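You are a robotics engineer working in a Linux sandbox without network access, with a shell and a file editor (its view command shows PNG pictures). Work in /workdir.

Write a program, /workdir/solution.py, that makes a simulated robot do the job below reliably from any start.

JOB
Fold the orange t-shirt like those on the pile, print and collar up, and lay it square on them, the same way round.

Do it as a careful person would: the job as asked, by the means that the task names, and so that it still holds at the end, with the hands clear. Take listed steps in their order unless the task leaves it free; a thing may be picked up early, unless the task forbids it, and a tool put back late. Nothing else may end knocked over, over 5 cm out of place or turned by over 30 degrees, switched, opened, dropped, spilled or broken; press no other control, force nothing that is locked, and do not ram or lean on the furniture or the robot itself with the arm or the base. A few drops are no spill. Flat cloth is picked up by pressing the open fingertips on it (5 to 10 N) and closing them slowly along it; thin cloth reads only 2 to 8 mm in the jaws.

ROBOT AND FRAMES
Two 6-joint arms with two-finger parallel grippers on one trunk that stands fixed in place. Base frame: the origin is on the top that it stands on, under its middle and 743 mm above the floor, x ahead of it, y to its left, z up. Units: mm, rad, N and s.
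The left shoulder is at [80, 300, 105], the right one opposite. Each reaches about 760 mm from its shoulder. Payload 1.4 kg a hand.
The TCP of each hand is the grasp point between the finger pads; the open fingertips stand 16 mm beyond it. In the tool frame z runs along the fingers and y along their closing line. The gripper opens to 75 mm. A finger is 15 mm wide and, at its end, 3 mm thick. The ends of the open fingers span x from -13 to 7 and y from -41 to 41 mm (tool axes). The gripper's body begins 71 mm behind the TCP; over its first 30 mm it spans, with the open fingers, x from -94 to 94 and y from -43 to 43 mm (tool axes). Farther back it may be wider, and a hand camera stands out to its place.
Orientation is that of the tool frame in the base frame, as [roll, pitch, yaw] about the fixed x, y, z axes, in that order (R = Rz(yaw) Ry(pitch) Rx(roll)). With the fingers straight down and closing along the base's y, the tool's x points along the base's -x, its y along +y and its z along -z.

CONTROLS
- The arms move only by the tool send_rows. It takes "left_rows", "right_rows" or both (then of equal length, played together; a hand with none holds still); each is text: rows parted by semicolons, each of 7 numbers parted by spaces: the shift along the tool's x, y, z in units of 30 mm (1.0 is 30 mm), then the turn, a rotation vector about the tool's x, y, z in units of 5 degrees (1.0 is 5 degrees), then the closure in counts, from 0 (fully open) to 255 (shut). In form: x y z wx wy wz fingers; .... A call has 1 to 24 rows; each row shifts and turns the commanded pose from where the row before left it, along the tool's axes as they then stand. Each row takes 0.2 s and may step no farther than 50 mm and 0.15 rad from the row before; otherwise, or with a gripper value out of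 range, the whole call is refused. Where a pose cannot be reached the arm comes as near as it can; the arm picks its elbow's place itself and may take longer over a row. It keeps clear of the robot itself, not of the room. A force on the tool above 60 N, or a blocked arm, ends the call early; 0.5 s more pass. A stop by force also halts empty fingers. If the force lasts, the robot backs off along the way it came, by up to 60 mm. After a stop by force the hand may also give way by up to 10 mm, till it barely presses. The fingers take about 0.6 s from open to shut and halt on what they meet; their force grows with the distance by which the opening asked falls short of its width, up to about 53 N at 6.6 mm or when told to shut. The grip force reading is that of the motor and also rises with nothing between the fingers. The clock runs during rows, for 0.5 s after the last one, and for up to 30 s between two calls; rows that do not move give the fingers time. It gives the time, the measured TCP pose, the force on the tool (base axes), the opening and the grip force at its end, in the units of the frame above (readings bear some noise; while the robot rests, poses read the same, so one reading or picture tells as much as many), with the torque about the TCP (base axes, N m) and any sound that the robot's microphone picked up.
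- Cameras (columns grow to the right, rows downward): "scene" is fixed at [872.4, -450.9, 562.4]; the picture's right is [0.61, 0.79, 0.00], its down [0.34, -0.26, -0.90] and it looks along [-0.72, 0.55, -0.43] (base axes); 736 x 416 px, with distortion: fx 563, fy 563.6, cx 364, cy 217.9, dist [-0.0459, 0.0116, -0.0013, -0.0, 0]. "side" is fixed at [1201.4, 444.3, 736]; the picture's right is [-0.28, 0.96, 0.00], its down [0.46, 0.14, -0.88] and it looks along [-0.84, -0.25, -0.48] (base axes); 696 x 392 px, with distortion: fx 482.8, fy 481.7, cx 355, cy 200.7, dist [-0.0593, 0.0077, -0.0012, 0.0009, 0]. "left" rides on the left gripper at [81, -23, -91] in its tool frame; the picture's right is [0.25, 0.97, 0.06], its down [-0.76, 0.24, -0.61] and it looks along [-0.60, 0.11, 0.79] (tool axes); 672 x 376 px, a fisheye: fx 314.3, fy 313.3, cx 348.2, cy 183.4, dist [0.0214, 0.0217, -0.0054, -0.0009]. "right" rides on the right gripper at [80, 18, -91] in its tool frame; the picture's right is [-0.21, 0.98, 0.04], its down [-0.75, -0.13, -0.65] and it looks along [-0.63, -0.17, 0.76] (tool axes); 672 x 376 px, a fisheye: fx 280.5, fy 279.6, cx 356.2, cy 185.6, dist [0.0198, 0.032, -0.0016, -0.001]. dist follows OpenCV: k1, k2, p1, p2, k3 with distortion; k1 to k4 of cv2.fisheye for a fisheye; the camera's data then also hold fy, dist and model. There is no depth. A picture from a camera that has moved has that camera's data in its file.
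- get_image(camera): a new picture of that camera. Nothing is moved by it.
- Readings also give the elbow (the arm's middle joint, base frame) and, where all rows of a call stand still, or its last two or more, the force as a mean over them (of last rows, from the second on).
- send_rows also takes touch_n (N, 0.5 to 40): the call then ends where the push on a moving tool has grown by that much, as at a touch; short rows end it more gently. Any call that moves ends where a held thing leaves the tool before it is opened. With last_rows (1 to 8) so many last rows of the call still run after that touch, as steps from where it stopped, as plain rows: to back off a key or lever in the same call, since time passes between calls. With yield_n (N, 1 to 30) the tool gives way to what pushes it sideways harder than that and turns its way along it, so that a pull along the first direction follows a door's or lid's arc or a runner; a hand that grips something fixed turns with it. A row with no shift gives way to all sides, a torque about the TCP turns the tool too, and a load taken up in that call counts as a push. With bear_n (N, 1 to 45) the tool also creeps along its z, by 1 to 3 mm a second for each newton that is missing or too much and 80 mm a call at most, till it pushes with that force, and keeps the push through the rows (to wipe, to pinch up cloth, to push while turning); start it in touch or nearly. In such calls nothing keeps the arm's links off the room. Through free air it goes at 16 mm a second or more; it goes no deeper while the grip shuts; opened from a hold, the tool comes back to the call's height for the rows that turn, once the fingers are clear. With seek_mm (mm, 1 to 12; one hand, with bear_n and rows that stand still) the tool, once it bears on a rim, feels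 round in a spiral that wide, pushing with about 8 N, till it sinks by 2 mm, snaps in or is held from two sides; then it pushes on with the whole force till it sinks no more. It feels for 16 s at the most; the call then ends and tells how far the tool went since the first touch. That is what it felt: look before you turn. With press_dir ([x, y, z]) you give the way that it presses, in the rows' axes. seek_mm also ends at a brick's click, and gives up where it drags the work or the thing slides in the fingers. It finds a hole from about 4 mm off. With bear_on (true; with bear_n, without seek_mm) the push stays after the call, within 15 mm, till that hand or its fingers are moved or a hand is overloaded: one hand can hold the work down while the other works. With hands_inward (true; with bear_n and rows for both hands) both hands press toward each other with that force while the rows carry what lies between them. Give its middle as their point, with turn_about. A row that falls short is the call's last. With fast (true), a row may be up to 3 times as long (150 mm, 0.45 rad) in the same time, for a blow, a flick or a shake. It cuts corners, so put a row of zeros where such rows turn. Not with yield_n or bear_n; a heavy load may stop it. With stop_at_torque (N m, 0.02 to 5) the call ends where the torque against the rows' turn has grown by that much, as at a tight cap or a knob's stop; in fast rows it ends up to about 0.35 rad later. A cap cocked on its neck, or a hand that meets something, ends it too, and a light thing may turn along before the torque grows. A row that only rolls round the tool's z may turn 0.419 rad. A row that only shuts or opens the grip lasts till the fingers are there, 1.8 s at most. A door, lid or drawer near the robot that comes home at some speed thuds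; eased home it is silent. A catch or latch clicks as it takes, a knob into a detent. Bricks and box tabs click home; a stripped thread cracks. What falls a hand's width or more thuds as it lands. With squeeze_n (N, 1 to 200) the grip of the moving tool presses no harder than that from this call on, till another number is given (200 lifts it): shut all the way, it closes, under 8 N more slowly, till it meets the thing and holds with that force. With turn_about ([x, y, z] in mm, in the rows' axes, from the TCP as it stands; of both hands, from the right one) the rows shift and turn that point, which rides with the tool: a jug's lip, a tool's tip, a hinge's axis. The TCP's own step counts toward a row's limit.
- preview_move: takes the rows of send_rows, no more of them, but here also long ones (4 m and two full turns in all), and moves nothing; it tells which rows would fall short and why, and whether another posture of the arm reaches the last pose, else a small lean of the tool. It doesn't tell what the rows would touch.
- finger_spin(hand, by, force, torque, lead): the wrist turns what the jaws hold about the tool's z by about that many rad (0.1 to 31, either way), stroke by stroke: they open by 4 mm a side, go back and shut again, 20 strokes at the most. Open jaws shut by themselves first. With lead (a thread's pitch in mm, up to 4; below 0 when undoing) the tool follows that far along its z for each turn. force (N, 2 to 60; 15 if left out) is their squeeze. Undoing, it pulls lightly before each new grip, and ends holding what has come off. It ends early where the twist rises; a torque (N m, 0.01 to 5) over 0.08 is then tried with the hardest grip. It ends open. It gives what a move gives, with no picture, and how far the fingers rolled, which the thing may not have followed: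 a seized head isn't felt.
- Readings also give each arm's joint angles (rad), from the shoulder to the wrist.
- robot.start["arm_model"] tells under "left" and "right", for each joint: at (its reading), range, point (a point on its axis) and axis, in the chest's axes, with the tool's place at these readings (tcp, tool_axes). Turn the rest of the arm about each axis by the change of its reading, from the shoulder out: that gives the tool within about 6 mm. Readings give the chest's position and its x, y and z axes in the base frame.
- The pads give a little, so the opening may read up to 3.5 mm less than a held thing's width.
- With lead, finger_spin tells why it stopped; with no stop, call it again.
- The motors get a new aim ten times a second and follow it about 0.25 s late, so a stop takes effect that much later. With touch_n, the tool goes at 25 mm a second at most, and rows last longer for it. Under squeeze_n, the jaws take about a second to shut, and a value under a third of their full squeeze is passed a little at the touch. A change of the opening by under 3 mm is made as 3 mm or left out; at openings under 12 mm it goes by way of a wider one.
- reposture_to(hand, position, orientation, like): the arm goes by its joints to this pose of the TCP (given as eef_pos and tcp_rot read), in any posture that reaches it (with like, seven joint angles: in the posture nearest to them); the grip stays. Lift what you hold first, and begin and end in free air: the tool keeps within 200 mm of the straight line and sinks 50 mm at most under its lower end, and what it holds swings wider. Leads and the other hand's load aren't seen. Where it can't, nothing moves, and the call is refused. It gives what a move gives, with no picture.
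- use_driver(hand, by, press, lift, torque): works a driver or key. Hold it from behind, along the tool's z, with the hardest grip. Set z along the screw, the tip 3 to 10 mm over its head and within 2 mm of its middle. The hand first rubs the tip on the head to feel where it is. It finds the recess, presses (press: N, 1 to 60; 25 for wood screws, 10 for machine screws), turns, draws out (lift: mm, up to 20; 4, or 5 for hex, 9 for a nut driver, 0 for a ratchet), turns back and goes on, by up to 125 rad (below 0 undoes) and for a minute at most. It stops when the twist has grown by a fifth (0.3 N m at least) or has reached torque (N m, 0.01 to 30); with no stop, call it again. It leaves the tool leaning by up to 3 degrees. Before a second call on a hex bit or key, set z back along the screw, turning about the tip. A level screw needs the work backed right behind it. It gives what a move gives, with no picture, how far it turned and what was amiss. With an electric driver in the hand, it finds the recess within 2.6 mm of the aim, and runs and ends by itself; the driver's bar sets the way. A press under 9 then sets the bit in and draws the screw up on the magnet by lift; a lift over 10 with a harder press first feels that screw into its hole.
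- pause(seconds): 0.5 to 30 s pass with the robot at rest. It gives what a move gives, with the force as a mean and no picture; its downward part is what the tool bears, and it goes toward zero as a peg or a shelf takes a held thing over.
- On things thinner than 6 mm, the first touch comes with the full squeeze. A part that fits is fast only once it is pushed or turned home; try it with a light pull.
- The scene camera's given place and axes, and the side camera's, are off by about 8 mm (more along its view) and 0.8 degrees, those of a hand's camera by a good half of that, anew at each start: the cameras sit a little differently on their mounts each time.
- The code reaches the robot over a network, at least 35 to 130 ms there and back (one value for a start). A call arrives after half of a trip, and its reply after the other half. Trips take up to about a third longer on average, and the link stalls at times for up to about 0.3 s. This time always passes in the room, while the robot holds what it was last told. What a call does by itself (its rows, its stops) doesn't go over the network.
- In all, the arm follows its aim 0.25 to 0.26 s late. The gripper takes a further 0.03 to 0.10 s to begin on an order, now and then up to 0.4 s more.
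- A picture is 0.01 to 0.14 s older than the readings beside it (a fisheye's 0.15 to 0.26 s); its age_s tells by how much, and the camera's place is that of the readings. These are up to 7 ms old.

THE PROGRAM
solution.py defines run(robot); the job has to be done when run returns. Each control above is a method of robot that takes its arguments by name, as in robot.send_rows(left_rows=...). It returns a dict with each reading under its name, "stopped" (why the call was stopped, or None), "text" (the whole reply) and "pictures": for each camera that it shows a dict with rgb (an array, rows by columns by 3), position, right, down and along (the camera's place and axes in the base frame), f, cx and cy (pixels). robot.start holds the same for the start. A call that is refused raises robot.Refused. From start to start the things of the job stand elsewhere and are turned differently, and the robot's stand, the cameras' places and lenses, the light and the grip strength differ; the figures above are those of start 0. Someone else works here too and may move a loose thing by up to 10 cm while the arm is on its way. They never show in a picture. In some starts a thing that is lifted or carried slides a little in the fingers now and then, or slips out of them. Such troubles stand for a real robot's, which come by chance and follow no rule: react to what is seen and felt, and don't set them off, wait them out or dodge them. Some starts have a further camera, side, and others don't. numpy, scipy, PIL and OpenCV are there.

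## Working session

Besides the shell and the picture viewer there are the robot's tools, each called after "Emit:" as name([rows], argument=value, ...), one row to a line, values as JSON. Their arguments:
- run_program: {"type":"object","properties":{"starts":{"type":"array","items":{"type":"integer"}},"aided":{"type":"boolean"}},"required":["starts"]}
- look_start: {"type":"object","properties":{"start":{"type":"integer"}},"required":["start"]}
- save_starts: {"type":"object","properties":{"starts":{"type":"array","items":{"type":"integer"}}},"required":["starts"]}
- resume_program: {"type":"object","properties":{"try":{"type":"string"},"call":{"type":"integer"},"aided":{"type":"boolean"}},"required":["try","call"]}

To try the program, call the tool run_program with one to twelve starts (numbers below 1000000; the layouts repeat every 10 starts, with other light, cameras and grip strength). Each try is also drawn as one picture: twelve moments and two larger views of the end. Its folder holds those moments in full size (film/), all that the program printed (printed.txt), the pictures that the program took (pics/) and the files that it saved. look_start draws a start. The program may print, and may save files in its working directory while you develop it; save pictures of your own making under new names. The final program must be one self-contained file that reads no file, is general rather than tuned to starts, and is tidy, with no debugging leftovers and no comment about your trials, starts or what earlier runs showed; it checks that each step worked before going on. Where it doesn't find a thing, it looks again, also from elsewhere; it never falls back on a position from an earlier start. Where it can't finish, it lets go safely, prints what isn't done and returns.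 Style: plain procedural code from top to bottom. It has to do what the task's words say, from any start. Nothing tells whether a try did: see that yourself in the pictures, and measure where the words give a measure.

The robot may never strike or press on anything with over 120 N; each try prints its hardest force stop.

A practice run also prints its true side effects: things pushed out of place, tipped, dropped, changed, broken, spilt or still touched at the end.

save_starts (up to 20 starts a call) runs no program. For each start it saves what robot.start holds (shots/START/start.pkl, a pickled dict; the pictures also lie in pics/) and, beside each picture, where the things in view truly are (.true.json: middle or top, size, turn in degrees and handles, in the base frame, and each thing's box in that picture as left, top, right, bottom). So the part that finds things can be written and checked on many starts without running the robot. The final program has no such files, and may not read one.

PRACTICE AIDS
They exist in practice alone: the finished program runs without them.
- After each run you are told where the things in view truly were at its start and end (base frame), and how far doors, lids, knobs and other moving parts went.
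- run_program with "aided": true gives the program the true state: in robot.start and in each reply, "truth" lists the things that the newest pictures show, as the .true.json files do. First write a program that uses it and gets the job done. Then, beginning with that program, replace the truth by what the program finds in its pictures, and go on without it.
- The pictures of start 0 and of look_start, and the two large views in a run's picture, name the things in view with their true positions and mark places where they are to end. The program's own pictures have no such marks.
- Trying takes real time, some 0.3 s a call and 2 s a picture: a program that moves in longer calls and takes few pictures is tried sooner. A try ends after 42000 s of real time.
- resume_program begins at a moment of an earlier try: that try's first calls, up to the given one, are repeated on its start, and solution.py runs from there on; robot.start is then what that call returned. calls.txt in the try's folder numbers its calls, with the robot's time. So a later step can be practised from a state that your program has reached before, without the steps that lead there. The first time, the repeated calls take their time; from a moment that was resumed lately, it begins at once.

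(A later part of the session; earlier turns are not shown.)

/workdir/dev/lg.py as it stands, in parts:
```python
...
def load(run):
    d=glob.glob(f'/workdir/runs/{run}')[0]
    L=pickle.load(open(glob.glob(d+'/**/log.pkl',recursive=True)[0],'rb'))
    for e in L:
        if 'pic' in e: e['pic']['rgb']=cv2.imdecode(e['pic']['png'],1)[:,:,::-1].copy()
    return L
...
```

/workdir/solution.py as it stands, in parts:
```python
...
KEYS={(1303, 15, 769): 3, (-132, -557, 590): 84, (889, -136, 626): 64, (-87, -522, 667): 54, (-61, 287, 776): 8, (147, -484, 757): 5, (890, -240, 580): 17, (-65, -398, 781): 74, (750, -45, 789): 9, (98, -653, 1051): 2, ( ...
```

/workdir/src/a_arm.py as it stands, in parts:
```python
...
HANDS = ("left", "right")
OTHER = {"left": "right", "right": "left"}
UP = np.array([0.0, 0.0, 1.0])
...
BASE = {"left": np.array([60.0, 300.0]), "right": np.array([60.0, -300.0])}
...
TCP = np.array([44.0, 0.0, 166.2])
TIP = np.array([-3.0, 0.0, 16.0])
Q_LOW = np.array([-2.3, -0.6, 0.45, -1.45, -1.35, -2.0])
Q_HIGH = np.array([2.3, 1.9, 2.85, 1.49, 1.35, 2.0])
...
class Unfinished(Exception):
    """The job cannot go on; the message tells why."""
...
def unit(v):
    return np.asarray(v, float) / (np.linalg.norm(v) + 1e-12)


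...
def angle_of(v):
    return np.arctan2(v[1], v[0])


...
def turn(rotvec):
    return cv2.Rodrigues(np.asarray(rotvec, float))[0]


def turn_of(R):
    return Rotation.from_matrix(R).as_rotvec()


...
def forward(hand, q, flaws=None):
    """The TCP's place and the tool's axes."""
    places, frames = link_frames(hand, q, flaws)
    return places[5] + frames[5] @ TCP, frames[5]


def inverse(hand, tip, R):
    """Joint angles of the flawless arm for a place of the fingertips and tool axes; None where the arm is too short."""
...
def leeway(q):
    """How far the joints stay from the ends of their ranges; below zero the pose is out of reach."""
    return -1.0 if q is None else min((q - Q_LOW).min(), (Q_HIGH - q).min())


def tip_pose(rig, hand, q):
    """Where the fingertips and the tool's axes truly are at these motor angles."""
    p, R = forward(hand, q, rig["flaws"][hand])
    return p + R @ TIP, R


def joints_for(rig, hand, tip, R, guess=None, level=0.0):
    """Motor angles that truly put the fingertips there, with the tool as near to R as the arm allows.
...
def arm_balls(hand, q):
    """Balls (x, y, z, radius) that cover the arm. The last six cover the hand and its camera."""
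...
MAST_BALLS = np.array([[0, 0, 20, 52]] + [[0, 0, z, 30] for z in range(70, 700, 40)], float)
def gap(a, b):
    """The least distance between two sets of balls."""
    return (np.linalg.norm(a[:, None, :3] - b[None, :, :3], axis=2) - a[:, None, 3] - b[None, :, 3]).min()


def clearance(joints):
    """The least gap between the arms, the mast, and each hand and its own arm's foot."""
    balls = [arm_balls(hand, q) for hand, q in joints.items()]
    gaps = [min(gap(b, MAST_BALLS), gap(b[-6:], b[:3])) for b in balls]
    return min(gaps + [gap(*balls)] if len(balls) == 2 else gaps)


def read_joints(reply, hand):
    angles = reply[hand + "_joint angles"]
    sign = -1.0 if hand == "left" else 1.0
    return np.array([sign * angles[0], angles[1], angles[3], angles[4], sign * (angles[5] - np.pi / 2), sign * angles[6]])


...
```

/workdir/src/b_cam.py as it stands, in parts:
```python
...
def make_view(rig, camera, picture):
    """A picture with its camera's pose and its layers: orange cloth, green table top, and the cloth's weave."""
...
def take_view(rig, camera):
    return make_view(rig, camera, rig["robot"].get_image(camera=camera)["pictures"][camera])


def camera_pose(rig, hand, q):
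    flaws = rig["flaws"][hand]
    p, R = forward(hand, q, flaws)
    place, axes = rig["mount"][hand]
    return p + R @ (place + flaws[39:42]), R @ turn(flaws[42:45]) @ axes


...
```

```bash
cd /workdir/dev && cat mot.py prim.py dbg.py mk.py
```

```text
def rows_text(pose, path):
    """Rows that lead the commanded pose through the (place, axes, opening) entries of a path."""
    p, R = pose
    rows = []
    for p1, R1, opening in path:
        step = [*(R.T @ (p1 - p) / 30), *(np.degrees(turn_of(R.T @ R1)) / 5)]
        rows.append(" ".join("%.5f" % v for v in step) + " %d" % round(np.clip(255 * (1 - opening / 75), 0, 255)))
        p, R = p1, R1
    return ";".join(rows)


def begin(robot):
    reply = robot.start
    return {"robot": robot, "reply": reply, "aim": {h: read_pose(reply, h) for h in HANDS},
            "opening": {h: reply[h + "_gripper_width"] if reply[h + "_gripper_width"] > 20 else 0.0 for h in HANDS}}


def follow(rig, paths, **options):
    """Plays paths of equal length on one or both hands. Tells whether they ran to their end."""
    count = len(next(iter(paths.values())))
    for first in range(0, count, 24):
        part = {h: path[first:first + 24] for h, path in paths.items()}
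        rows = {h + "_rows": rows_text(rig["aim"][h], path) for h, path in part.items()}
        rig["reply"] = rig["robot"].send_rows(**rows, **options)
        notes = [l for l in rig["reply"]["text"].split("\n") if not l.startswith(("left_", "right_", "chest", "clock")) and "allow a turn" not in l]
        if notes: print("NOTE", notes)
        for h, path in part.items():
            rig["aim"][h], rig["opening"][h] = path[-1][:2], path[-1][2]
            if rig["reply"]["stopped"]:
                rig["aim"][h] = read_pose(rig["reply"], h)
        if rig["reply"]["stopped"]:
            print("STOP", rig["reply"]["stopped"])
            return False
    return True


def swing(rig, goals, openings=None, pace=2.0):
    """Moves hands through free air, joint by joint, to the given joint angles."""
    now = {h: read_joints(rig["reply"], h) for h in goals}
    for count in range(2, 80):
        ease = np.interp(np.arange(1, count + 1) / count, [0, 0.2, 0.8, 1], [0, 0.15, 0.88, 1])
        paths = {h: [(*forward(h, now[h] + t * (goals[h] - now[h])), (openings or {}).get(h, rig["opening"][h])) for t in ease] for h in goals}
        if all(largest_step(rig["aim"][h], path) < pace for h, path in paths.items()):
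            break
    return follow(rig, paths, **({"fast": True} if pace > 0.99 else {}))


def largest_step(pose, path):
    poses = [pose] + path
    return max(max(np.linalg.norm(b[0] - a[0]) / 50, np.linalg.norm(turn_of(a[1].T @ b[1])) / 0.15) for a, b in zip(poses, poses[1:]))

from scipy.optimize import least_squares

def tip_of(p, R):
    return p + R @ [-3.0, 0.0, TIP]

def nearest(hand, tip, R, guess=None, level=False):
    """Joint angles that put the fingertips at a place, with the tool as near to the given axes as the arm allows."""
    q = inverse(hand, tip - tip_of(0, R), R)
    if q is not None and q[2] > 0.6:
        return q
    def miss(q):
        p, Rq = forward(hand, q)
        return np.r_[tip_of(p, Rq) - tip, 10 * turn_of(R.T @ Rq), 300 * Rq[2, 1] * level]
    d = tip[:2] - BASE[hand]
    a = np.arctan2(d[1], d[0])
    if guess is None:
        side = np.array([-np.sin(a), np.cos(a), 0])
        guess = [a, 0.7, 1.4, 0.9, 0, np.arctan2(R[:, 0] @ side, R[:, 1] @ side)]
    lo = Q_LOW.copy(); lo[2] = 0.6
    return least_squares(miss, np.clip(guess, lo + 1e-3, Q_HIGH - 1e-3), bounds=(lo, Q_HIGH), max_nfev=60).x

def upright(closing):
    y = unit([closing[0], closing[1], 0])
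    return np.column_stack([np.cross(y, -UP), y, -UP])

def pressing(hand, q, force):
    p, R, points, axes = chain(hand, q)
    torque = np.cross(axes, tip_of(p, R) - points) @ (-force * UP)
    return forward(hand, q + torque / JOINT_STIFFNESS)

def view_joints(rig, h, tgt, H, roll=None):
    s = rig['robot'].start if h in rig['robot'].start.get('pictures', {}) else rig.setdefault('s' + h, None) or rig['robot'].get_image(camera=h)
    if 'mount' + h not in rig:
        p, R = read_pose(s if h + '_eef_pos' in s else rig['reply'], h); c = s['pictures'][h]
        rig['mount' + h] = R.T @ (c['position'] - p), R.T @ np.column_stack([c['right'], c['down'], c['along']]); rig['s' + h] = s
    mp, mR = rig['mount' + h]
    if roll is None: roll = 1.9 * (1 if read_joints(rig['reply'], h)[5] > 0 else -1)
    def res(q):
        p, R = forward(h, q); cp = p + R @ mp; cR = R @ mR
        d = unit(cR.T @ (tgt - cp))
        return np.r_[(cp[:2] - tgt[:2]) / 300, (cp[2] - H) / 40, d[0] * 2, (d[1] + 0.3) * 4, (q[5] - roll) * 2, max(0, 110 - p[2]) / 5]
    d = tgt[:2] - BASE[h]
    lo = Q_LOW.copy(); lo[1] = 0; lo[2] = .65
    return least_squares(res, [np.arctan2(d[1], d[0]), .3, 1.2, 1.3, 0, roll], bounds=(lo, Q_HIGH)).x

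def pinch(rig, grips, z, force=7, hover=40):
    """grips: hand -> (xy at the end, closing direction (to the moving finger), opening, share of travel by the TCP)"""
    qs, first = {}, {}
    for h, (xy, closing, opening, share) in grips.items():
        tip = np.array([*xy, z])
        c = [nearest(h, tip, upright(s * closing), level=True) for s in (1, -1)]
        cost = [np.linalg.norm(turn_of(upright(s * closing).T @ forward(h, q)[1])) + 0.05 * abs(q[5]) for s, q in zip((1, -1), c)]
        qs[h] = c[int(np.argmin(cost))]
        print('   pinch', h, tip, 'cost', min(cost), qs[h], 'miss', tip_of(*forward(h, qs[h])) - tip)
    def at(h, opening, height):
        xy, closing, _, share = grips[h]
        R = forward(h, qs[h])[1]
        return nearest(h, np.array([*xy, z + height]) + R[:, 1] * np.sign(R[:2, 1] @ closing) * share * max(opening - 5, 0) / 2, R, qs[h], level=True)
    swing(rig, {h: at(h, g[2], hover) for h, g in grips.items()}, {h: g[2] for h, g in grips.items()})
    follow(rig, {h: [(*forward(h, at(h, g[2], k)), g[2]) for k in (hover / 2, 6)] + [(*pressing(h, at(h, g[2], 0), f * force), g[2]) for f in (0.3, 0.7, 1)] for h, g in grips.items()})
    say(rig, 'down', list(grips)); snap(rig, list(grips), 'down')
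    n = int(max(g[2] for g in grips.values()) / 5)
    follow(rig, {h: [(*pressing(h, at(h, o, 0), force + 0.1 * (i % 2)), o) for i, o in enumerate(np.linspace(g[2], 0, n + 1))][1:] for h, g in grips.items()})
    say(rig, 'shut', list(grips)); snap(rig, list(grips), 'shut')
    return qs

def carry(rig, qs, ways, openings=None):
    """ways: hand -> list of (tip, R)"""
    paths = {}
    for h, way in ways.items():
        paths[h] = []
        for i, (tip, R) in enumerate(way):
            qs[h] = nearest(h, np.array(tip, float), R, qs[h])
            paths[h].append((*forward(h, qs[h]), openings[i] if openings is not None else rig['opening'][h]))
    fine = {h: [] for h in ways}
    for i in range(len(way)):
        last = {h: paths[h][i - 1] if i else rig['aim'][h] for h in ways}
        n = int(max(largest_step(last[h], [paths[h][i]]) for h in ways) / 0.97) + 1
        for h in ways:
            a, b = last[h], paths[h][i]
            fine[h] += [(a[0] + (b[0] - a[0]) * k / n, a[1] @ turn(turn_of(a[1].T @ b[1]) * k / n), b[2]) for k in range(1, n + 1)]
    return follow(rig, fine)

def fold(rig, grips, ends, z, k=0.7, lean=30, end_z=14, force=7, n=12, release=40):
    qs = pinch(rig, grips, z, force)
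    ways = {}
    for h in grips:
        a, b = np.array(grips[h][0]), np.array(ends[h]); R = forward(h, qs[h])[1]
        d = np.array([*unit(b - a), 0]); axis = np.cross(UP, d)
        have = np.arcsin(-R[:, 2] @ d)
        ways[h] = [([*((a + b) / 2 + (a - b) / 2 * np.cos(t)), z + k * np.linalg.norm(a - b) / 2 * np.sin(t) + end_z * t / np.pi], turn(axis * (np.radians(lean) - have) * t / np.pi) @ R) for t in np.linspace(0, np.pi, n + 1)]
    carry(rig, qs, {h: w[:n // 2 + 1] for h, w in ways.items()})
    say(rig, 'mid', list(grips)); snap(rig, ['scene', 'side', *grips], 'mid')
    carry(rig, qs, {h: w[n // 2 + 1:] for h, w in ways.items()})
    say(rig, 'over', list(grips)); snap(rig, ['scene', 'side', *grips], 'over')
    out = {}
    for h, w in ways.items():
        tip, R = np.array(w[-1][0]), w[-1][1]; d = np.array([*unit(np.array(ends[h]) - grips[h][0]), 0])
        out[h] = [(tip + d * a + UP * b, R) for a, b in ((0.5, 0.5), (1, 1), (4, 2), (14, 8), (24, 25), (28, 60))]
    carry(rig, qs, out, [release / 2] + [release] * 5)
    say(rig, 'let', list(grips))

def look(rig, h, tgt, tag, H=400):
    o = 'left' if h == 'right' else 'right'
    swing(rig, {h: view_joints(rig, h, np.array(tgt, float), H), o: np.array([0, .45, 1.33, 1.37, 0, read_joints(rig['reply'], o)[5] / 2])}, {h: 0})
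    say(rig, tag, [h]); snap(rig, ['scene', 'side', h], tag)

import time, pickle
T0 = time.time()
LOG = []
import builtins
def print(*a):
    with open('dbg.txt', 'a') as f: builtins.print(*a, file=f)
np.set_printoptions(precision=3, suppress=True, linewidth=200)
def thing(r, name):
    c = [t for t in r.get('truth', []) if name in t['name']]
    return max(c, key=lambda t: t['centre'][2]) if c else None
def snap(rig, cams, tag=''):
    for c in cams:
        try: r = rig['robot'].get_image(camera=c)
        except Exception as e:
            print('no pic', c, e); continue
        p = dict(r['pictures'][c]); p['png'] = cv2.imencode('.jpg', p.pop('rgb')[:, :, ::-1], [1, 96])[1]
        LOG.append(dict(tag=tag, cam=c, pic=p, truth=r.get('truth'), reply={k: v for k, v in rig['reply'].items() if k not in ('pictures', 'text')}))
    pickle.dump(LOG, open('log.pkl', 'wb'))
def say(rig, tag, hands=HANDS):
    r = rig['reply']
    print('== %s clock %.1f real %.0f' % (tag, r['clock'], time.time() - T0))
    for h in hands:
        p, R = read_pose(r, h)
        print('   ', h, p, 'off', (p - rig['aim'][h][0]).round(1), np.degrees(turn_of(rig['aim'][h][1].T @ R)).round(1), 'F', r[h + '_ft_force'], 'w', r[h + '_gripper_width'], r[h + '_grasp_force'])
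    t = thing(r, 'orange')
    if t: print('    shirt', t['centre'], 'own', np.array(t['own_corners']).astype(int).tolist(), 'neck', t['neck'], 'top', t['top_z'], t['lies_open'], {k: v for k, v in t.items() if k not in ('name','centre','own_corners','neck','top_z','lies_open','corners','box')})
import sys,glob,json
keys={tuple(int(round(v)) for v in json.load(open(f))['position']):int(f.split('/')[3]) for f in glob.glob('/workdir/shots/*/pics/000_scene.json')}
open('/workdir/solution.py','w').write(''.join(open(f'/workdir/dev/{n}.py').read() for n in sys.argv[1:])+f'\nKEYS={keys}\n')
```

View /workdir/start0/pics/000_scene.png

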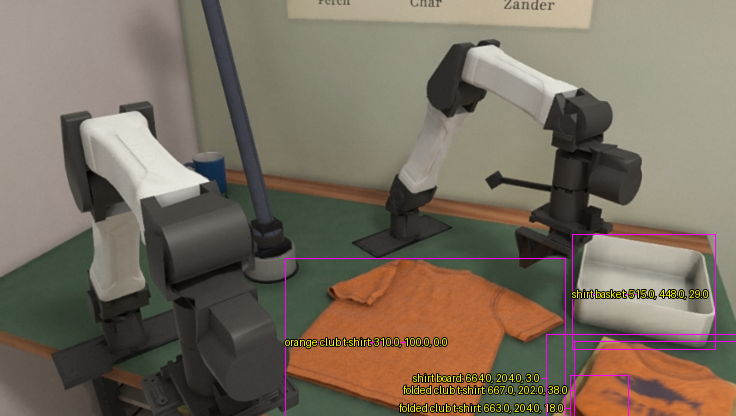

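```bash
cd /workdir && cat dev/lg.py dev/fake.py dev/cam.py dev/e_side.py dev/t4.py; ls runs/005_start24 runs/005_start24/film v; cat shots/4/pics/000_scene.true.json
```

```text
import pickle,cv2,numpy as np,glob,sys
def load(run):
    d=glob.glob(f'/workdir/runs/{run}')[0]
    L=pickle.load(open(glob.glob(d+'/**/log.pkl',recursive=True)[0],'rb'))
    for e in L:
        if 'pic' in e: e['pic']['rgb']=cv2.imdecode(e['pic']['png'],1)[:,:,::-1].copy()
    return L
def sheet(ims,n,out='/workdir/v/a.jpg',size=None):
    if size: ims=[cv2.resize(i,size,interpolation=cv2.INTER_AREA) for i in ims]
    ims=list(ims)+[ims[0]*0]*(-len(ims)%n)
    cv2.imwrite(out,np.vstack([np.hstack(ims[k:k+n]) for k in range(0,len(ims),n)])[:,:,::-1],[1,88])
def label(im,t,s=0.8):
    im=np.ascontiguousarray(im).copy();cv2.putText(im,str(t),(5,int(28*s)),0,s,(255,255,0),2 if s>0.6 else 1);return im
if __name__=='__main__':
    cams=sys.argv[2].split(',');n=int(sys.argv[3]);w=int(sys.argv[4])
    tags=sys.argv[5].split(',') if len(sys.argv)>5 else None
    ims=[label(e['pic']['rgb'],f"{i} {e['tag']}") for r in sys.argv[1].split(',') for i,e in enumerate(load(r)) if e.get('cam') in cams and (not tags or any(t in e['tag'] for t in tags))]
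    sheet(ims,n,size=(w,w*9//16))
import sys,pickle,runpy,numpy as np,os,json,glob
from kin import *
class Robot:
    Refused=RuntimeError
    def __init__(s,i):
        s.start=pickle.load(open(f'/workdir/shots/{i}/start.pkl','rb'))
        s.start['truth']=[t for f in glob.glob(f'/workdir/shots/{i}/pics/*.true.json') for t in json.load(open(f))['things']]
        s.r=dict(s.start);s.pose={h:read_pose(s.r,h) for h in HANDS}
    def get_image(s,camera): return s.start
    def pause(s,seconds): return s.r
    def send_rows(s,fast=False,**k):
        s.r=dict(s.r)
        for h in HANDS:
            if h+'_rows' not in k: continue
            p,R=s.pose[h];rows=k[h+'_rows'].split(';');assert len(rows)<=24
            for row in rows:
                a=np.array(row.split(),float);m=3 if fast else 1
                assert np.linalg.norm(a[:3])*30<=50*m and np.radians(np.linalg.norm(a[3:6])*5)<=.15*m,row
                p=p+R@a[:3]*30;R=R@turn(np.radians(a[3:6]*5))
                lo,hi=Q_LOW.copy(),Q_HIGH.copy();Q_LOW[:]-=.035;Q_HIGH[:]+=.035;q=inverse(h,p,R);Q_LOW[:]=lo;Q_HIGH[:]=hi
                if q is None: print('!!! unreachable',h,p)
            s.pose[h]=p,R;g=-1 if h=='left' else 1
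            s.r[h+'_eef_pos']=p;s.r[h+'_tcp_rot']=Rotation.from_matrix(R).as_euler('xyz');s.r[h+'_joint angles']=[g*q[0],q[1],0,q[2],q[3],g*q[4]+np.pi/2,g*q[5]]
            s.r[h+'_gripper_width']=max(5,75*(1-a[6]/255))
        s.r['clock']+=len(rows)*.2+.6
        return s.r
os.makedirs('/tmp/fk',exist_ok=True);os.chdir('/tmp/fk')
for i in sys.argv[1:]: runpy.run_path('/workdir/solution.py')['run'](Robot(int(i)))
import numpy as np,cv2,pickle,json,glob
def project(p,P):
    R=np.array([p['right'],p['down'],p['along']],float)
    q=(P-np.asarray(p['position']))@R.T
    d=np.asarray(p['dist'],float)
    if p['model']=='fisheye':
        r=np.hypot(q[...,0],q[...,1])+1e-9; t=np.arctan2(r,q[...,2]); t2=t*t
        s=t*(1+t2*(d[0]+t2*(d[1]+t2*(d[2]+t2*d[3]))))/r
        x,y=q[...,0]*s,q[...,1]*s; ok=t<1.15
    else:
        z=np.maximum(q[...,2],1e-6);a,b=q[...,0]/z,q[...,1]/z; r2=a*a+b*b
        k=1+r2*(d[0]+r2*(d[1]+r2*d[4]))
        x=a*k+2*d[2]*a*b+d[3]*(r2+2*a*a); y=b*k+d[2]*(r2+2*b*b)+2*d[3]*a*b; ok=(q[...,2]>0)&(r2<1.5)
    return np.stack([p['f']*x+p['cx'],p['fy']*y+p['cy']],-1),ok
def top(p,z,x0=-100,x1=850,y0=-750,y1=800,res=2):
    X,Y=np.meshgrid(np.arange(x1,x0,-res),np.arange(y1,y0,-res),indexing='ij')
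    uv,ok=project(p,np.stack([X,Y,X*0+z],-1).astype(float))
    uv[~ok]=-10
    return cv2.remap(p['rgb'],uv[...,0].astype('f4'),uv[...,1].astype('f4'),cv2.INTER_LINEAR)
def truth(i):
    seen={}
    for f in glob.glob(f'/workdir/shots/{i}/pics/*.true.json'):
        for t in json.load(open(f))['things']: seen[(t['name'],t['centre'][2])]=t
    o={}
    for k in sorted(seen): o[k[0]]=seen[k]
    return o
def start(i): return pickle.load(open(f'/workdir/shots/{i}/start.pkl','rb'))

def run(robot):
    rig = begin(robot); s = robot.start
    V = KEYS[tuple(np.round(s['pictures']['scene']['position']).astype(int).tolist())] // 10
    t = thing(s, 'orange'); z = thing(s, 'board')['foot_top_z'][0] + 2
    c = np.array(t['own_corners'])[:, :2]; o = (c[0] + c[1]) / 2; u = unit(c[1] - c[0]); v = unit(np.array(t['neck'][:2]) - o)
    P = lambda a, b: o + a * u + b * v
    mid = [*P(0, 200), z]
    def F(spec, sd=1, line=74, **kw):
        fold(rig, {h: (P(sd * a, b), unit(sd * cu * u + cv * v), op, sh) for h, (a, b, cu, cv, op, sh) in spec.items()}, {h: P(sd * (2 * line - g[0]), g[1]) for h, g in spec.items()}, z, **kw)
        look(rig, list(spec)[0], mid, 'look')
    print('variant', V)
    if V in (0, 1, 2):
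        op = (30, 45, 20)[V]
        for sd in (1, -1): F({'left': (205, 285, 0, 1, op, 0), 'right': (138, 5 + op, 0, -1, op, 1)}, sd)
    if V == 3:
        F({'left': (195, 275, 1, -.6, 35, 1), 'right': (125, 30, 1, 0, 35, 1)}, 1)
        F({'left': (200, 300, 0, 1, 35, 1), 'right': (135, 25, 0, -1, 35, 1)}, -1)
    if V == 4:
        F({'left': (125, 170, 1, 0, 35, 1)}, 1)
        F({'right': (138, 170, 0, 1, 30, 0)}, -1)
    if V == 5:
        F({'left': (170, 245, 1, -1, 40, 1)}, 1)
        F({'right': (175, 250, 0, -1, 35, 1)}, -1)
    if V == 6:
        F({'left': (195, 275, 1, -.6, 35, 1)}, 1)
        F({'right': (125, 30, 1, 0, 35, 1)}, 1)
    if V == 7:
        F({'right': (125, 70, 1, 0, 35, 1)}, 1)
        F({'right': (138, 70, 0, 1, 30, 0)}, -1, lean=0)
import sys,time
from lg import load,sheet
exec(open('/workdir/src/a_arm.py').read()+open('/workdir/src/b_cam.py').read())
np.set_printoptions(precision=2,suppress=True,linewidth=200)
L=load(sys.argv[1]);T={t['name']:t for e in L for t in e['truth']};sh=T['orange club t-shirt']
rig=dict(flaws={'left':np.zeros(45),'right':np.zeros(45),'scene':np.zeros(6),'side':np.zeros(6)},mount={},orange={},ties=[],table=-5.)
V=[];t=time.time()
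for e in L:
    rig['reply']=e['reply'];V.append(make_view(rig,e['cam'],e['pic']))
print('views',time.time()-t);t=time.time()
g=make_grid(sh['centre'],280,1.4)
M=[weave_marks(rig,v,g,CLOTH_TOP) for v in V];print('marks',time.time()-t);t=time.time()
for i in range(len(M)):
    for j in {1,2,8,i-1}:
        if 0<=j<i: tie(rig,M[i],M[j],CLOTH_TOP,1.5,110)
print('tie',len(rig['ties']),time.time()-t);t=time.time()
calibrate(rig,7);print('cal',time.time()-t,np.array([l['miss'] for l in rig['ties']]))
print('table',rig['table'],T['shirt board']['foot_top_z'][0])
for h in HANDS:
    f=rig['flaws'][h];a=f[:36].reshape(6,6).copy();a[:,3:]=np.degrees(a[:,3:]);print(a,np.degrees(f[36:39]),f[39:42],np.degrees(f[42:]))
print(np.degrees([v['play'] for v in V if v['camera'] in HANDS]).std(0))
ims=[]
for ids,c,half,top in (([1,2,10],sh['centre'],280,35),([2,9],T['folded club t-shirt']['centre'],160,70)):
    t=time.time();m=cloth_map(rig,[V[i] for i in ids],c,half,top);print('map',time.time()-t)
    im=m['rgb'].astype('u1').copy()
    for c in sh['own_corners']+[sh['neck']]+T['folded club t-shirt']['corners']: cv2.circle(im,tuple(((np.array(c[:2])-m['grid']['corner'])/m['grid']['step']).round().astype(int)[::-1].tolist()),1,(0,255,255),-1)
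    hm=cv2.applyColorMap((m['height']*255/top).astype('u1'),cv2.COLORMAP_TURBO)[:,:,::-1]*(m['cloth']*(0.6+0.4*m['sure']))[...,None]
    ims+=[cv2.resize(im,(500,500)),cv2.resize(hm.astype('u1'),(500,500))]
for i in (3,4,14,12):
    if i>=len(V): continue
    v=V[i];h=v['camera'];tip,R=tip_pose(rig,h,v['joints']+v['play']);w=L[i]['reply'][h+'_gripper_width']
    u,vv=project(v,np.array([tip+R@[x,s*w/2,0] for s in(1,-1) for x in (0,10)]));im=cv2.resize(v['rgb'][30:280,215:465],(500,500))
    for a,b in zip(u,vv): cv2.circle(im,(int((a-215)*2),int((b-30)*2)),2,(0,255,255),-1)
    ims.append(im)
sheet(ims,4)
runs/005_start24:
calls.txt
film
film.png
log.pkl
pics
printed.txt
solution.py

runs/005_start24/film:
00_0s.png
01_6s.png
02_8s.png
03_11s.png
04_15s.png
05_21s.png
06_21s.png
07_23s.png
08_26s.png
09_33s.png
10_35s.png
11_36s.png

v:
a.jpg
b.jpg
{"time_s": 0.0, "things": [{"name": "orange club t-shirt", "centre": [327.0, -59.0, -1.0], "corners": [[205.0, -282.0, -1.0], [504.0, -242.0, -1.0], [542.0, 72.0, 0.0], [86.0, 11.0, 0.0]], "top_z": 5.0, "own_corners": [[504.0, -242.0, -1.0], [205.0, -282.0, -1.0], [86.0, 11.0, 0.0], [542.0, 72.0, 0.0]], "lies_open": 1.0, "neck": [304.0, 120.0, -1.0], "box": [239, 174, 548, 428]}, {"name": "shirt basket", "centre": [671.0, 164.0, 30.0], "size": [205.0, 225.0, 65.0], "yaw": 9.0, "tilt": 0, "foot_top_z": [-3.0, 62.0], "box": [380, 57, 523, 170]}, {"name": "folded club t-shirt", "centre": [671.0, -139.0, 38.0], "corners": [[668.0, -258.0, 37.0], [778.0, -190.0, 34.0], [705.0, -30.0, 46.0], [563.0, -118.0, 45.0]], "top_z": 48.0, "box": [510, 153, 587, 203]}, {"name": "folded club t-shirt", "centre": [666.0, -138.0, 19.0], "corners": [[661.0, -256.0, 19.0], [772.0, -191.0, 16.0], [703.0, -31.0, 27.0], [569.0, -81.0, 25.0]], "top_z":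 28.0, "box": [507, 169, 522, 204]}, {"name": "shirt board", "centre": [667.0, -137.0, 3.0], "size": [200.0, 235.0, 12.0], "yaw": 31.0, "tilt": 0, "foot_top_z": [-3.0, 9.0], "box": [493, 153, 625, 255]}]}
```

```bash
cd /workdir/dev && python3 lg.py 005_start34,005_start64,005_start54,005_start44 left,right 4 440 look && cp ../v/a.jpg ../v/b.jpg && python3 lg.py 005_start34 scene 4 440
```

```text
(no output)
```

View /workdir/v/b.jpg

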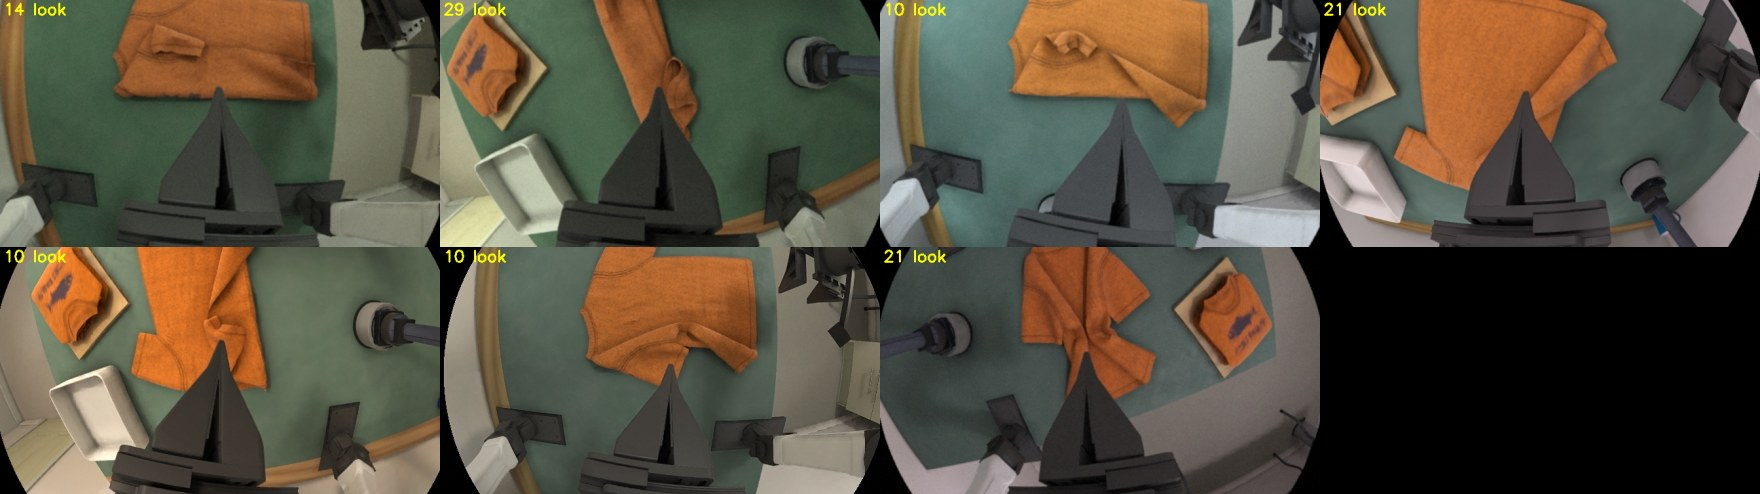

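View /workdir/v/a.jpg

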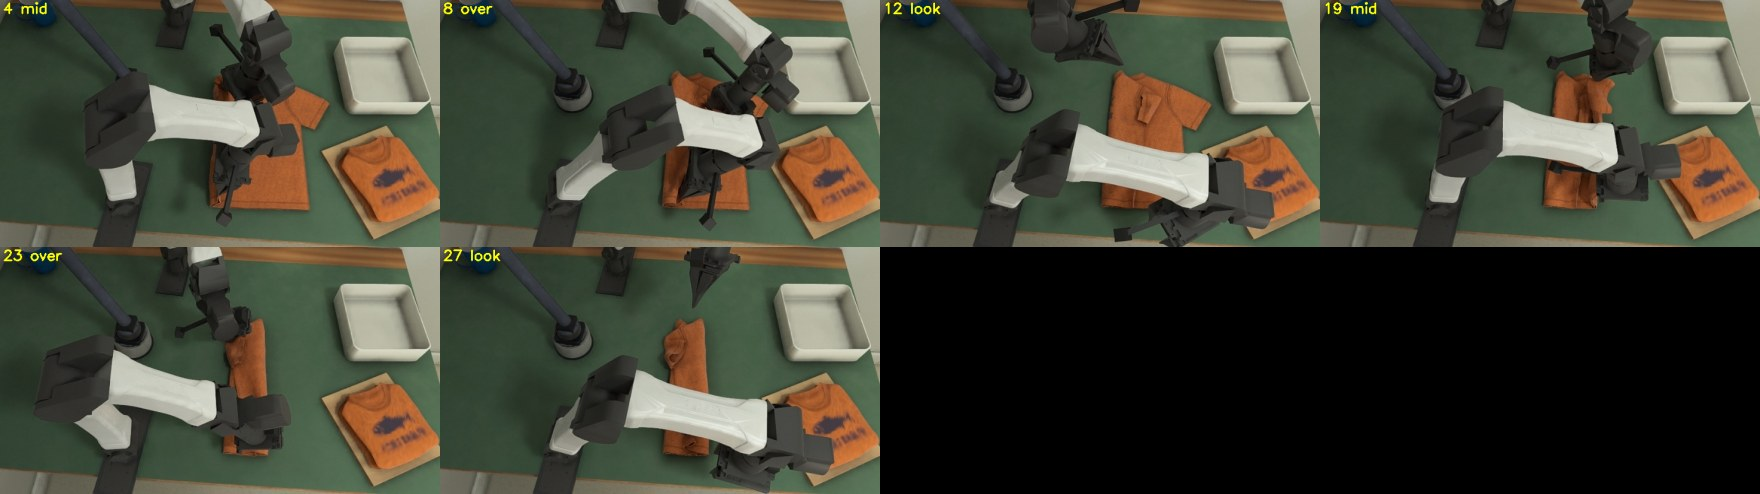

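```bash
cd /workdir && sed -i 's/^TIP = np.array(\[-3.0, 0.0, 16.0\])/TIP = np.array([-2.0, 0.0, 16.0])/' src/a_arm.py && cat > src/c_move.py <<'EOF'


# ---------------------------------------------------------------- moving the arms

PARKED = np.array([0.0, 0.0, 1.65, 1.35, 0.0, 0.0])
TRAVEL_HEIGHT = 115.0


def settle(rig, hand):
    """Makes the arm's command agree with where it stands, so that rows start from a known pose."""
    reply = rig["reply"]
    rig["joints"][hand] = read_joints(reply, hand)
    try:
        rig["reply"] = rig["robot"].reposture_to(hand=hand, position=list(reply[hand + "_eef_pos"]), orientation=list(reply[hand + "_tcp_rot"]))
    except rig["robot"].Refused:
        print("The %s arm goes on from its readings." % hand)


def rows_text(hand, q, way):
    """Rows that lead the tool from the motor angles q through the (motor angles, opening) entries of a way."""
    p, R = forward(hand, q)
    rows = []
    for q, opening in way:
        p1, R1 = forward(hand, q)
        step = [*(R.T @ (p1 - p) / 30), *(np.degrees(turn_of(R.T @ R1)) / 5)]
        rows.append(" ".join("%.5f" % v for v in step) + " %d" % round(np.clip(255 * (1 - opening / 75), 0, 255)))
        p, R = p1, R1
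    return ";".join(rows)


def stride(hand, a, b):
    """The length of the move from the motor angles a to b, in full rows, by its quickest part."""
    poses = [forward(hand, a + t * (b - a)) for t in np.linspace(0, 1, 7)]
    return 6 * max(max(np.linalg.norm(p1 - p) / 50, np.linalg.norm(turn_of(R.T @ R1)) / 0.15) for (p, R), (p1, R1) in zip(poses, poses[1:]))


def follow(rig, ways, pace=0.9):
    """Plays ways of equal length on one or both hands. Tells whether they ran to their end."""
    fine = {hand: [(rig["joints"][hand], rig["opening"][hand])] for hand in ways}
    for entries in zip(*ways.values()):
        count = int(max(stride(hand, fine[hand][-1][0], q) for hand, (q, _) in zip(ways, entries)) / pace) + 1
        for hand, (q, opening) in zip(ways, entries):
            last = fine[hand][-1][0]
            fine[hand] += [(last + (q - last) * (k + 1) / count, opening) for k in range(count)]
    for first in range(1, len(next(iter(fine.values()))), 24):
        parts = {hand: way[first:first + 24] for hand, way in fine.items()}
        rows = {hand + "_rows": rows_text(hand, rig["joints"][hand], part) for hand, part in parts.items()}
        rig["reply"] = reply = rig["robot"].send_rows(**rows, **({"fast": True} if pace > 1 else {}))
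        for hand, part in parts.items():
            rig["joints"][hand], rig["opening"][hand] = part[-1]
        halted = [hand for hand in ways if reply["stopped"] or hand + " hand out of reach" in reply["text"]]
        for hand in halted:
            rig["joints"][hand] = read_joints(reply, hand)
            rig["unsettled"].add(hand)
        if halted:
            return False
    return True


def free_way(rig, goals):
    """The least gap on the way to these motor angles, when all joints turn together."""
    return min(clearance({hand: q + t * (goals.get(hand, q) - q) for hand, q in rig["joints"].items()}) for t in np.linspace(0.1, 1, 10))


def lifted_way(rig, hand, goal, opening):
    """A way to these motor angles on which the fingertips stay over what stands on the table."""
    start = rig["joints"][hand]
    ends = [tip_pose(rig, hand, q)[0] for q in (start, goal)]
    way = []
    for t in (0.12, 0.35, 0.65, 0.9):
        q = start + t * (goal - start)
        tip, R = tip_pose(rig, hand, q)
        floor = min([rig["table"] + TRAVEL_HEIGHT] + [end[2] + np.linalg.norm((tip - end)[:2]) for end in ends])
        way.append((q if tip[2] >= floor else joints_for(rig, hand, np.r_[tip[:2], floor], R, q), opening))
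    return way + [(goal, opening)]


def travel(rig, goals, openings=None):
    """Moves empty hands through free air: together if they keep clear of each other, else in turn or by way of parking."""
    parking = [{hand: parked(rig, hand)} for hand in HANDS]
    singles = [{hand: q} for hand, q in goals.items()]
    plans = [[goals], singles, singles[::-1], parking + singles, parking[::-1] + singles, parking + singles[::-1], parking[::-1] + singles[::-1]]
    needed = min(15.0, clearance(rig["joints"]) - 3, clearance({**rig["joints"], **goals}) - 3)
    for plan in plans:
        states = itertools.accumulate(plan, lambda joints, stage: {**joints, **stage}, initial=rig["joints"])
        if all(free_way({"joints": joints}, stage) > needed for joints, stage in zip(states, plan)):
            break
    else:
        raise Unfinished("the arms are in each other's way")
    for stage in plan:
        ways = {hand: lifted_way(rig, hand, q, (openings or {}).get(hand, 0.0)) for hand, q in stage.items()}
        if not follow(rig, ways, pace=2.0):
            return False
    return True


def parked(rig, hand):
    return np.r_[PARKED[:5], rig["joints"][hand][5]]


def view_joints(rig, hand, target, eye, roll):
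    """Motor angles that bring the hand's camera near the place `eye`, with the target in the part that the fingers leave free."""
    others = np.r_[MAST_BALLS, arm_balls(OTHER[hand], parked(rig, OTHER[hand]))]

    def misses(q):
        place, axes = camera_pose(rig, hand, q)
        ray = unit(axes.T @ (target - place))
        balls = arm_balls(hand, q)
        room = min(gap(balls, others) - 40, gap(balls[-6:], balls[:3]) - 30, (balls[-6:, 2] - balls[-6:, 3]).min() - TRAVEL_HEIGHT)
        return np.r_[(place - eye) / [200, 200, 70], 2 * ray[0], 4 * (ray[1] + 0.27), 2 * (q[5] - roll), min(room, 0) / 5]

    low = np.maximum(Q_LOW + 0.05, [-9, 0, 0.6, -9, -9, -9])
    guess = np.clip([angle_of(eye[:2] - BASE[hand]) / 2, 0.3, 1.2, 1.3, 0, roll], low + 0.01, Q_HIGH - 0.06)
    return least_squares(misses, guess, bounds=(low, Q_HIGH - 0.03), max_nfev=25, ftol=1e-3).x


def look(rig, hand, target, eye, roll):
    """A view of the target by this hand's camera, with the other arm parked."""
    goals = {hand: view_joints(rig, hand, np.asarray(target, float), np.asarray(eye, float), roll), OTHER[hand]: parked(rig, OTHER[hand])}
    if not travel(rig, goals) and not travel(rig, goals):
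        raise Unfinished("the %s arm is blocked" % hand)
    while rig["unsettled"]:
        settle(rig, rig["unsettled"].pop())
    rig["reply"] = rig["robot"].pause(seconds=0.5)
    return take_view(rig, hand)


def make_rig(robot):
    reply = robot.start
    fixed = [camera for camera in reply.get("pictures", {}) if camera not in HANDS]
    return {"robot": robot, "reply": reply, "joints": {hand: read_joints(reply, hand) for hand in HANDS},
            "opening": {hand: reply[hand + "_gripper_width"] for hand in HANDS}, "unsettled": set(), "fixed": fixed,
            "flaws": {**{hand: np.zeros(45) for hand in HANDS}, **{camera: np.zeros(6) for camera in fixed}},
            "mount": {}, "orange": {}, "ties": [], "table": -5.0}
EOF
cat > dev/spy.py <<'EOF'


import time, pickle, builtins
T0 = time.time()
LOG = []
TAG = ['']
TRUTH = {}
def print(*a):
    with open('dbg.txt', 'a') as f: builtins.print(*a, file=f)
np.set_printoptions(precision=2, suppress=True, linewidth=200)
class Spy:
    def __init__(s, robot):
        s.r = robot; s.start = robot.start; s.Refused = robot.Refused; s.last = robot.start; s.n = 0
        s.note(s.start)
        for c, p in s.start.get('pictures', {}).items(): s.keep(c, p, s.start)
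    def note(s, r):
        for t in sorted(r.get('truth') or [], key=lambda t: t['centre'][2]): TRUTH[t['name']] = t
    def keep(s, c, p, r):
        p = dict(p); p['png'] = cv2.imencode('.jpg', np.asarray(p.pop('rgb'))[:, :, ::-1], [1, 97, cv2.IMWRITE_JPEG_SAMPLING_FACTOR, cv2.IMWRITE_JPEG_SAMPLING_FACTOR_444])[1]
        e = dict(tag=TAG[0], cam=c, pic=p, truth=r.get('truth'), call=s.n, reply={k: v for k, v in s.last.items() if k not in ('pictures', 'text', 'truth')})
        LOG.append(e)
    def __getattr__(s, name):
        def call(**k):
            r = getattr(s.r, name)(**k); s.n += 1; s.note(r)
            if name == 'get_image': s.keep(k['camera'], r['pictures'][k['camera']], r)
            elif name != 'preview_move':
                s.last = r
                notes = [l for l in r['text'].split('\n') if not l.startswith(('left_', 'right_', 'chest', 'clock')) and 'allow a turn' not in l]
                if (notes and name == 'send_rows') or r['stopped']: print('NOTE', s.n, name, r['stopped'], notes)
            return r
        return call
def dump(rig=None):
    if rig: LOG.append(dict(tag='rig', rig={k: v for k, v in rig.items() if k in ('flaws', 'mount', 'orange', 'table', 'fixed')}))
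    pickle.dump(LOG, open('log.pkl', 'wb'))
def snap(rig, tag, cams=('scene', 'side')):
    old = TAG[0]; TAG[0] = tag
    for c in cams:
        try: rig['robot'].get_image(camera=c)
        except Exception as e: print('no pic', c)
    TAG[0] = old
def say(rig, tag, hands=HANDS):
    r = rig['reply']; TAG[0] = tag
    print('== %s call %d clock %.1f real %.0f' % (tag, rig['robot'].n, r['clock'], time.time() - T0))
    for h in hands:
        q = read_joints(r, h); tip = tip_pose(rig, h, q)[0]
        print('   ', h, tip.round(1), 'off', (tip - tip_pose(rig, h, rig['joints'][h])[0]).round(1), 'q', q, 'F', r[h + '_ft_force'], 'w', r[h + '_gripper_width'])
def variant(robot):
    return KEYS.get(tuple(np.round(robot.start['pictures']['scene']['position']).astype(int).tolist()), -1)
def run(robot):
    rig = make_rig(Spy(robot))
    try: main(rig)
    except Exception:
        import traceback; print(traceback.format_exc()); builtins.print(traceback.format_exc()[-150:])
    dump(rig)
EOF
cat > dev/e1.py <<'EOF'

def main(rig):
    robot = rig['robot']
    for h in HANDS: make_view(rig, h, robot.start['pictures'][h])
    for h in HANDS: settle(rig, h)
    say(rig, 'over')
    for h in HANDS:
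        s = 1 if h == 'left' else -1
        for target, eye in (((330, -40 * s), (330, 50 * s)), ((400, 240 * s), (380, 220 * s)), ((450, 520 * s), (380, 290 * s))):
            look(rig, h, [*target, 0], [*eye, 500], 1.9 * s); say(rig, 'over', [h])
    c = np.array(TRUTH['orange club t-shirt']['centre'])
    for h in HANDS[::-1]:
        s = 1 if h == 'left' else -1
        out = np.r_[unit(c[:2] - BASE[h]), 0]; side = np.cross(UP, out)
        for a, b, ea, eb, z, roll in ((0, 90, 0, 70, 450, 1.9), (0, -90, 0, -70, 450, 1.9), (40, 50, 60, 120, 260, 1.2), (60, 0, -40, 0, 240, 0), (-60, 0, -120, 0, 240, -.3), (0, -50, 0, -120, 260, -1.2), (0, 0, 0, 0, 380, -1.9)):
            TAG[0] = 'cal'
            look(rig, h, c + a * out + b * s * side, c + ea * out + eb * s * side + z * UP, roll * s); say(rig, 'cal', [h])
    p = np.array(TRUTH['folded club t-shirt']['centre'])
    h = min(HANDS, key=lambda h: np.linalg.norm(p[:2] - BASE[h]))
    out = np.r_[unit(p[:2] - BASE[h]), 0]; side = np.cross(UP, out)
    for eb, roll in ((80, -1.9), (-80, -1.9), (0, 1.9)):
        TAG[0] = 'pile'
        look(rig, h, p, p + eb * side - 40 * out + 270 * UP, roll); say(rig, 'pile', [h])
EOF
cat > dev/mk.py <<'EOF'
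import sys,glob,json,os
keys={tuple(int(round(v)) for v in json.load(open(f))['position']):int(f.split('/')[3]) for f in glob.glob('/workdir/shots/*/pics/000_scene.json')}
text=''.join(open(f).read() for f in sorted(glob.glob('/workdir/src/*.py')))
if len(sys.argv)>1:
    text+=''.join(open(f'/workdir/dev/{n}.py').read() for n in ['spy']+sys.argv[1:])+f'\nKEYS={keys}\n'
open('/workdir/solution.py','w').write(text)
EOF
cat > dev/fake.py <<'EOF'
import sys,pickle,runpy,numpy as np,os,json,glob,time
exec(open('/workdir/src/a_arm.py').read())
class Robot:
    Refused=RuntimeError
    def __init__(s,i):
        s.start=pickle.load(open(f'/workdir/shots/{i}/start.pkl','rb'))
        s.start['truth']=[t for k in (int(i)%10,int(i)%10+10,i) for f in glob.glob(f'/workdir/shots/{k}/pics/*.true.json') for t in json.load(open(f))['things']]
        s.r=dict(s.start);s.pose={h:forward(h,read_joints(s.r,h)) for h in HANDS};s.low=99
    def get_image(s,camera): return s.start
    def pause(s,seconds): return s.r
    def reposture_to(s,**k): return s.r
    def send_rows(s,fast=False,**k):
        s.r=dict(s.r);Q={}
        for h in HANDS:
            Q[h]=[read_joints(s.r,h)]*24
            if h+'_rows' not in k: continue
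            p,R=s.pose[h];rows=k[h+'_rows'].split(';');assert len(rows)<=24;Q[h]=[]
            for row in rows:
                a=np.array(row.split(),float);m=3 if fast else 1
                assert np.linalg.norm(a[:3])*30<=50*m and np.radians(np.linalg.norm(a[3:6])*5)<=.15*m,row
                p=p+R@a[:3]*30;R=R@turn(np.radians(a[3:6]*5))
                q=inverse(h,p+R@TIP,R);Q[h].append(q)
                if leeway(q)<-.04: print('!!! unreachable',h,p,q)
            s.pose[h]=p,R;g=-1 if h=='left' else 1
            s.r[h+'_eef_pos']=p;s.r[h+'_tcp_rot']=Rotation.from_matrix(R).as_euler('xyz');s.r[h+'_joint angles']=[g*q[0],q[1],0,q[2],q[3],g*q[4]+np.pi/2,g*q[5]]
            s.r[h+'_gripper_width']=max(5,75*(1-a[6]/255))
        s.low=min([s.low]+[clearance({'left':a,'right':b}) for a,b in zip(Q['left'],Q['right'])])
        s.r['clock']+=len(rows)*.2+.6
        return s.r
os.makedirs('/tmp/fk',exist_ok=True);os.chdir('/tmp/fk');open('dbg.txt','w')
for i in sys.argv[1:]:
    t=time.time();r=Robot(int(i));runpy.run_path('/workdir/solution.py')['run'](r);print(i,'clock %.0f least gap %.0f cpu %.1f'%(r.r['clock'],r.low,time.time()-t))
EOF
cd dev && python3 mk.py e1 && python3 fake.py 0 1 2 3 4 5 6 7 8 9 && tail -48 /tmp/fk/dbg.txt | grep -v ==
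```

```text
0 clock 45 least gap 40 cpu 0.9
1 clock 46 least gap 40 cpu 0.9
2 clock 45 least gap 40 cpu 1.0
3 clock 45 least gap 40 cpu 0.9
4 clock 47 least gap 40 cpu 1.0
5 clock 45 least gap 40 cpu 0.9
6 clock 47 least gap 20 cpu 1.0
7 clock 47 least gap 15 cpu 1.0
8 clock 45 least gap 40 cpu 0.9
9 clock 46 least gap 27 cpu 0.9
    left [399.2 296.1  95.4] off [0. 0. 0.] q [-0.01  0.45  1.33  1.38  0.01 -0.01] F [-0.7, 0.2, -0.5] w 75.0
    right [ 400.2 -296.1  102.6] off [0. 0. 0.] q [ 0.01  0.47  1.28  1.43 -0.01  0.01] F [0.5, 0.1, -0.1] w 75.0
    left [286.8  16.2 359.7] off [-0.  0.  0.] q [-1.25 -0.    1.12  1.46 -0.53  1.97] F [-0.7, 0.2, -0.5] w 5
    left [402.5 183.4 349.5] off [ 0.  0. -0.] q [-0.7  -0.    1.17  1.46 -0.59  1.97] F [-0.7, 0.2, -0.5] w 5
    left [410.1 355.4 358.8] off [ 0.  0. -0.] q [-0.34  0.    1.3   1.46 -0.94  1.97] F [-0.7, 0.2, -0.5] w 5
    right [281.4 -12.4 351. ] off [ 0. -0.  0.] q [ 1.25 -0.    1.13  1.46  0.49 -1.95] F [0.5, 0.1, -0.1] w 5
    right [ 400.2 -177.9  341.2] off [ 0. -0.  0.] q [ 0.7   0.    1.18  1.46  0.54 -1.95] F [0.5, 0.1, -0.1] w 5
    right [ 410.1 -354.9  348.7] off [ 0. -0. -0.] q [ 0.33  0.    1.31  1.46  0.9  -1.95] F [0.5, 0.1, -0.1] w 5
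    right [306.8 138.3 294.5] off [ 0. -0.  0.] q [ 1.34  0.61  0.6   1.46  0.65 -1.95] F [0.5, 0.1, -0.1] w 5
    right [239.3 184.1 301.7] off [ 0. -0.  0.] q [ 1.39  0.55  0.6   1.37  0.3  -1.95] F [0.5, 0.1, -0.1] w 5
    right [343.3 190.9 138.9] off [ 0. -0.  0.] q [ 1.23  0.77  0.86  1.    0.37 -1.39] F [0.5, 0.1, -0.1] w 5
    right [272.5 177.4 160.1] off [ 0. -0.  0.] q [ 1.04  0.78  0.6   1.25 -0.31  0.08] F [0.5, 0.1, -0.1] w 5
    right [277.1 142.7 134.9] off [ 0. -0.  0.] q [ 0.9   0.86  0.6   1.4  -0.51  0.38] F [0.5, 0.1, -0.1] w 5
    right [255.5 236.2 139.4] off [ 0. -0.  0.] q [ 1.04  0.77  0.86  0.97 -0.37  1.31] F [0.5, 0.1, -0.1] w 5
    right [323.9 198.5 235.2] off [ 0. -0.  0.] q [ 0.89  0.73  0.6   1.25 -0.42  1.96] F [0.5, 0.1, -0.1] w 5
    left [412.8 305.7 290.5] off [-0. -0. -0.] q [-0.35 -0.    1.33  1.46 -0.52  1.92] F [-0.7, 0.2, -0.5] w 5
    left [358.6 109.1 292.5] off [-0. -0. -0.] q [-0.9  -0.    1.3   1.46 -0.46  1.92] F [-0.7, 0.2, -0.5] w 5
    left [370.8 314.1 122.1] off [-0. -0. -0.] q [-0.25  0.28  1.55  1.46 -0.29  1.24] F [-0.7, 0.2, -0.5] w 5
    left [346.  261.8 117.2] off [-0. -0. -0.] q [ 0.01  0.3   1.48  1.45  0.23 -0.  ] F [-0.7, 0.2, -0.5] w 5
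    left [250.9 277.4 117.8] off [-0. -0. -0.] q [ 0.26  0.    1.9   1.46  0.33 -0.28] F [-0.7, 0.2, -0.5] w 5
    left [315.7 190.4 129.3] off [-0.  0. -0.] q [-0.1   0.06  1.74  1.37  0.25 -1.2 ] F [-0.7, 0.2, -0.5] w 5
    left [392.6 280.4 229.8] off [-0. -0. -0.] q [ 0.25 -0.    1.47  1.46  0.35 -1.85] F [-0.7, 0.2, -0.5] w 5
    left [463.4 641.2 170.7] off [-0. -0. -0.] q [ 1.    0.68  1.04  1.11  0.77 -1.9 ] F [-0.7, 0.2, -0.5] w 5
    left [511.5 572.6 178.4] off [-0. -0. -0.] q [ 0.67  0.54  1.02  1.12  0.15 -1.9 ] F [-0.7, 0.2, -0.5] w 5
    left [500.1 583.3 169. ] off [-0. -0. -0.] q [ 0.32  0.82  0.66  1.46 -0.56  1.91] F [-0.7, 0.2, -0.5] w 5
```

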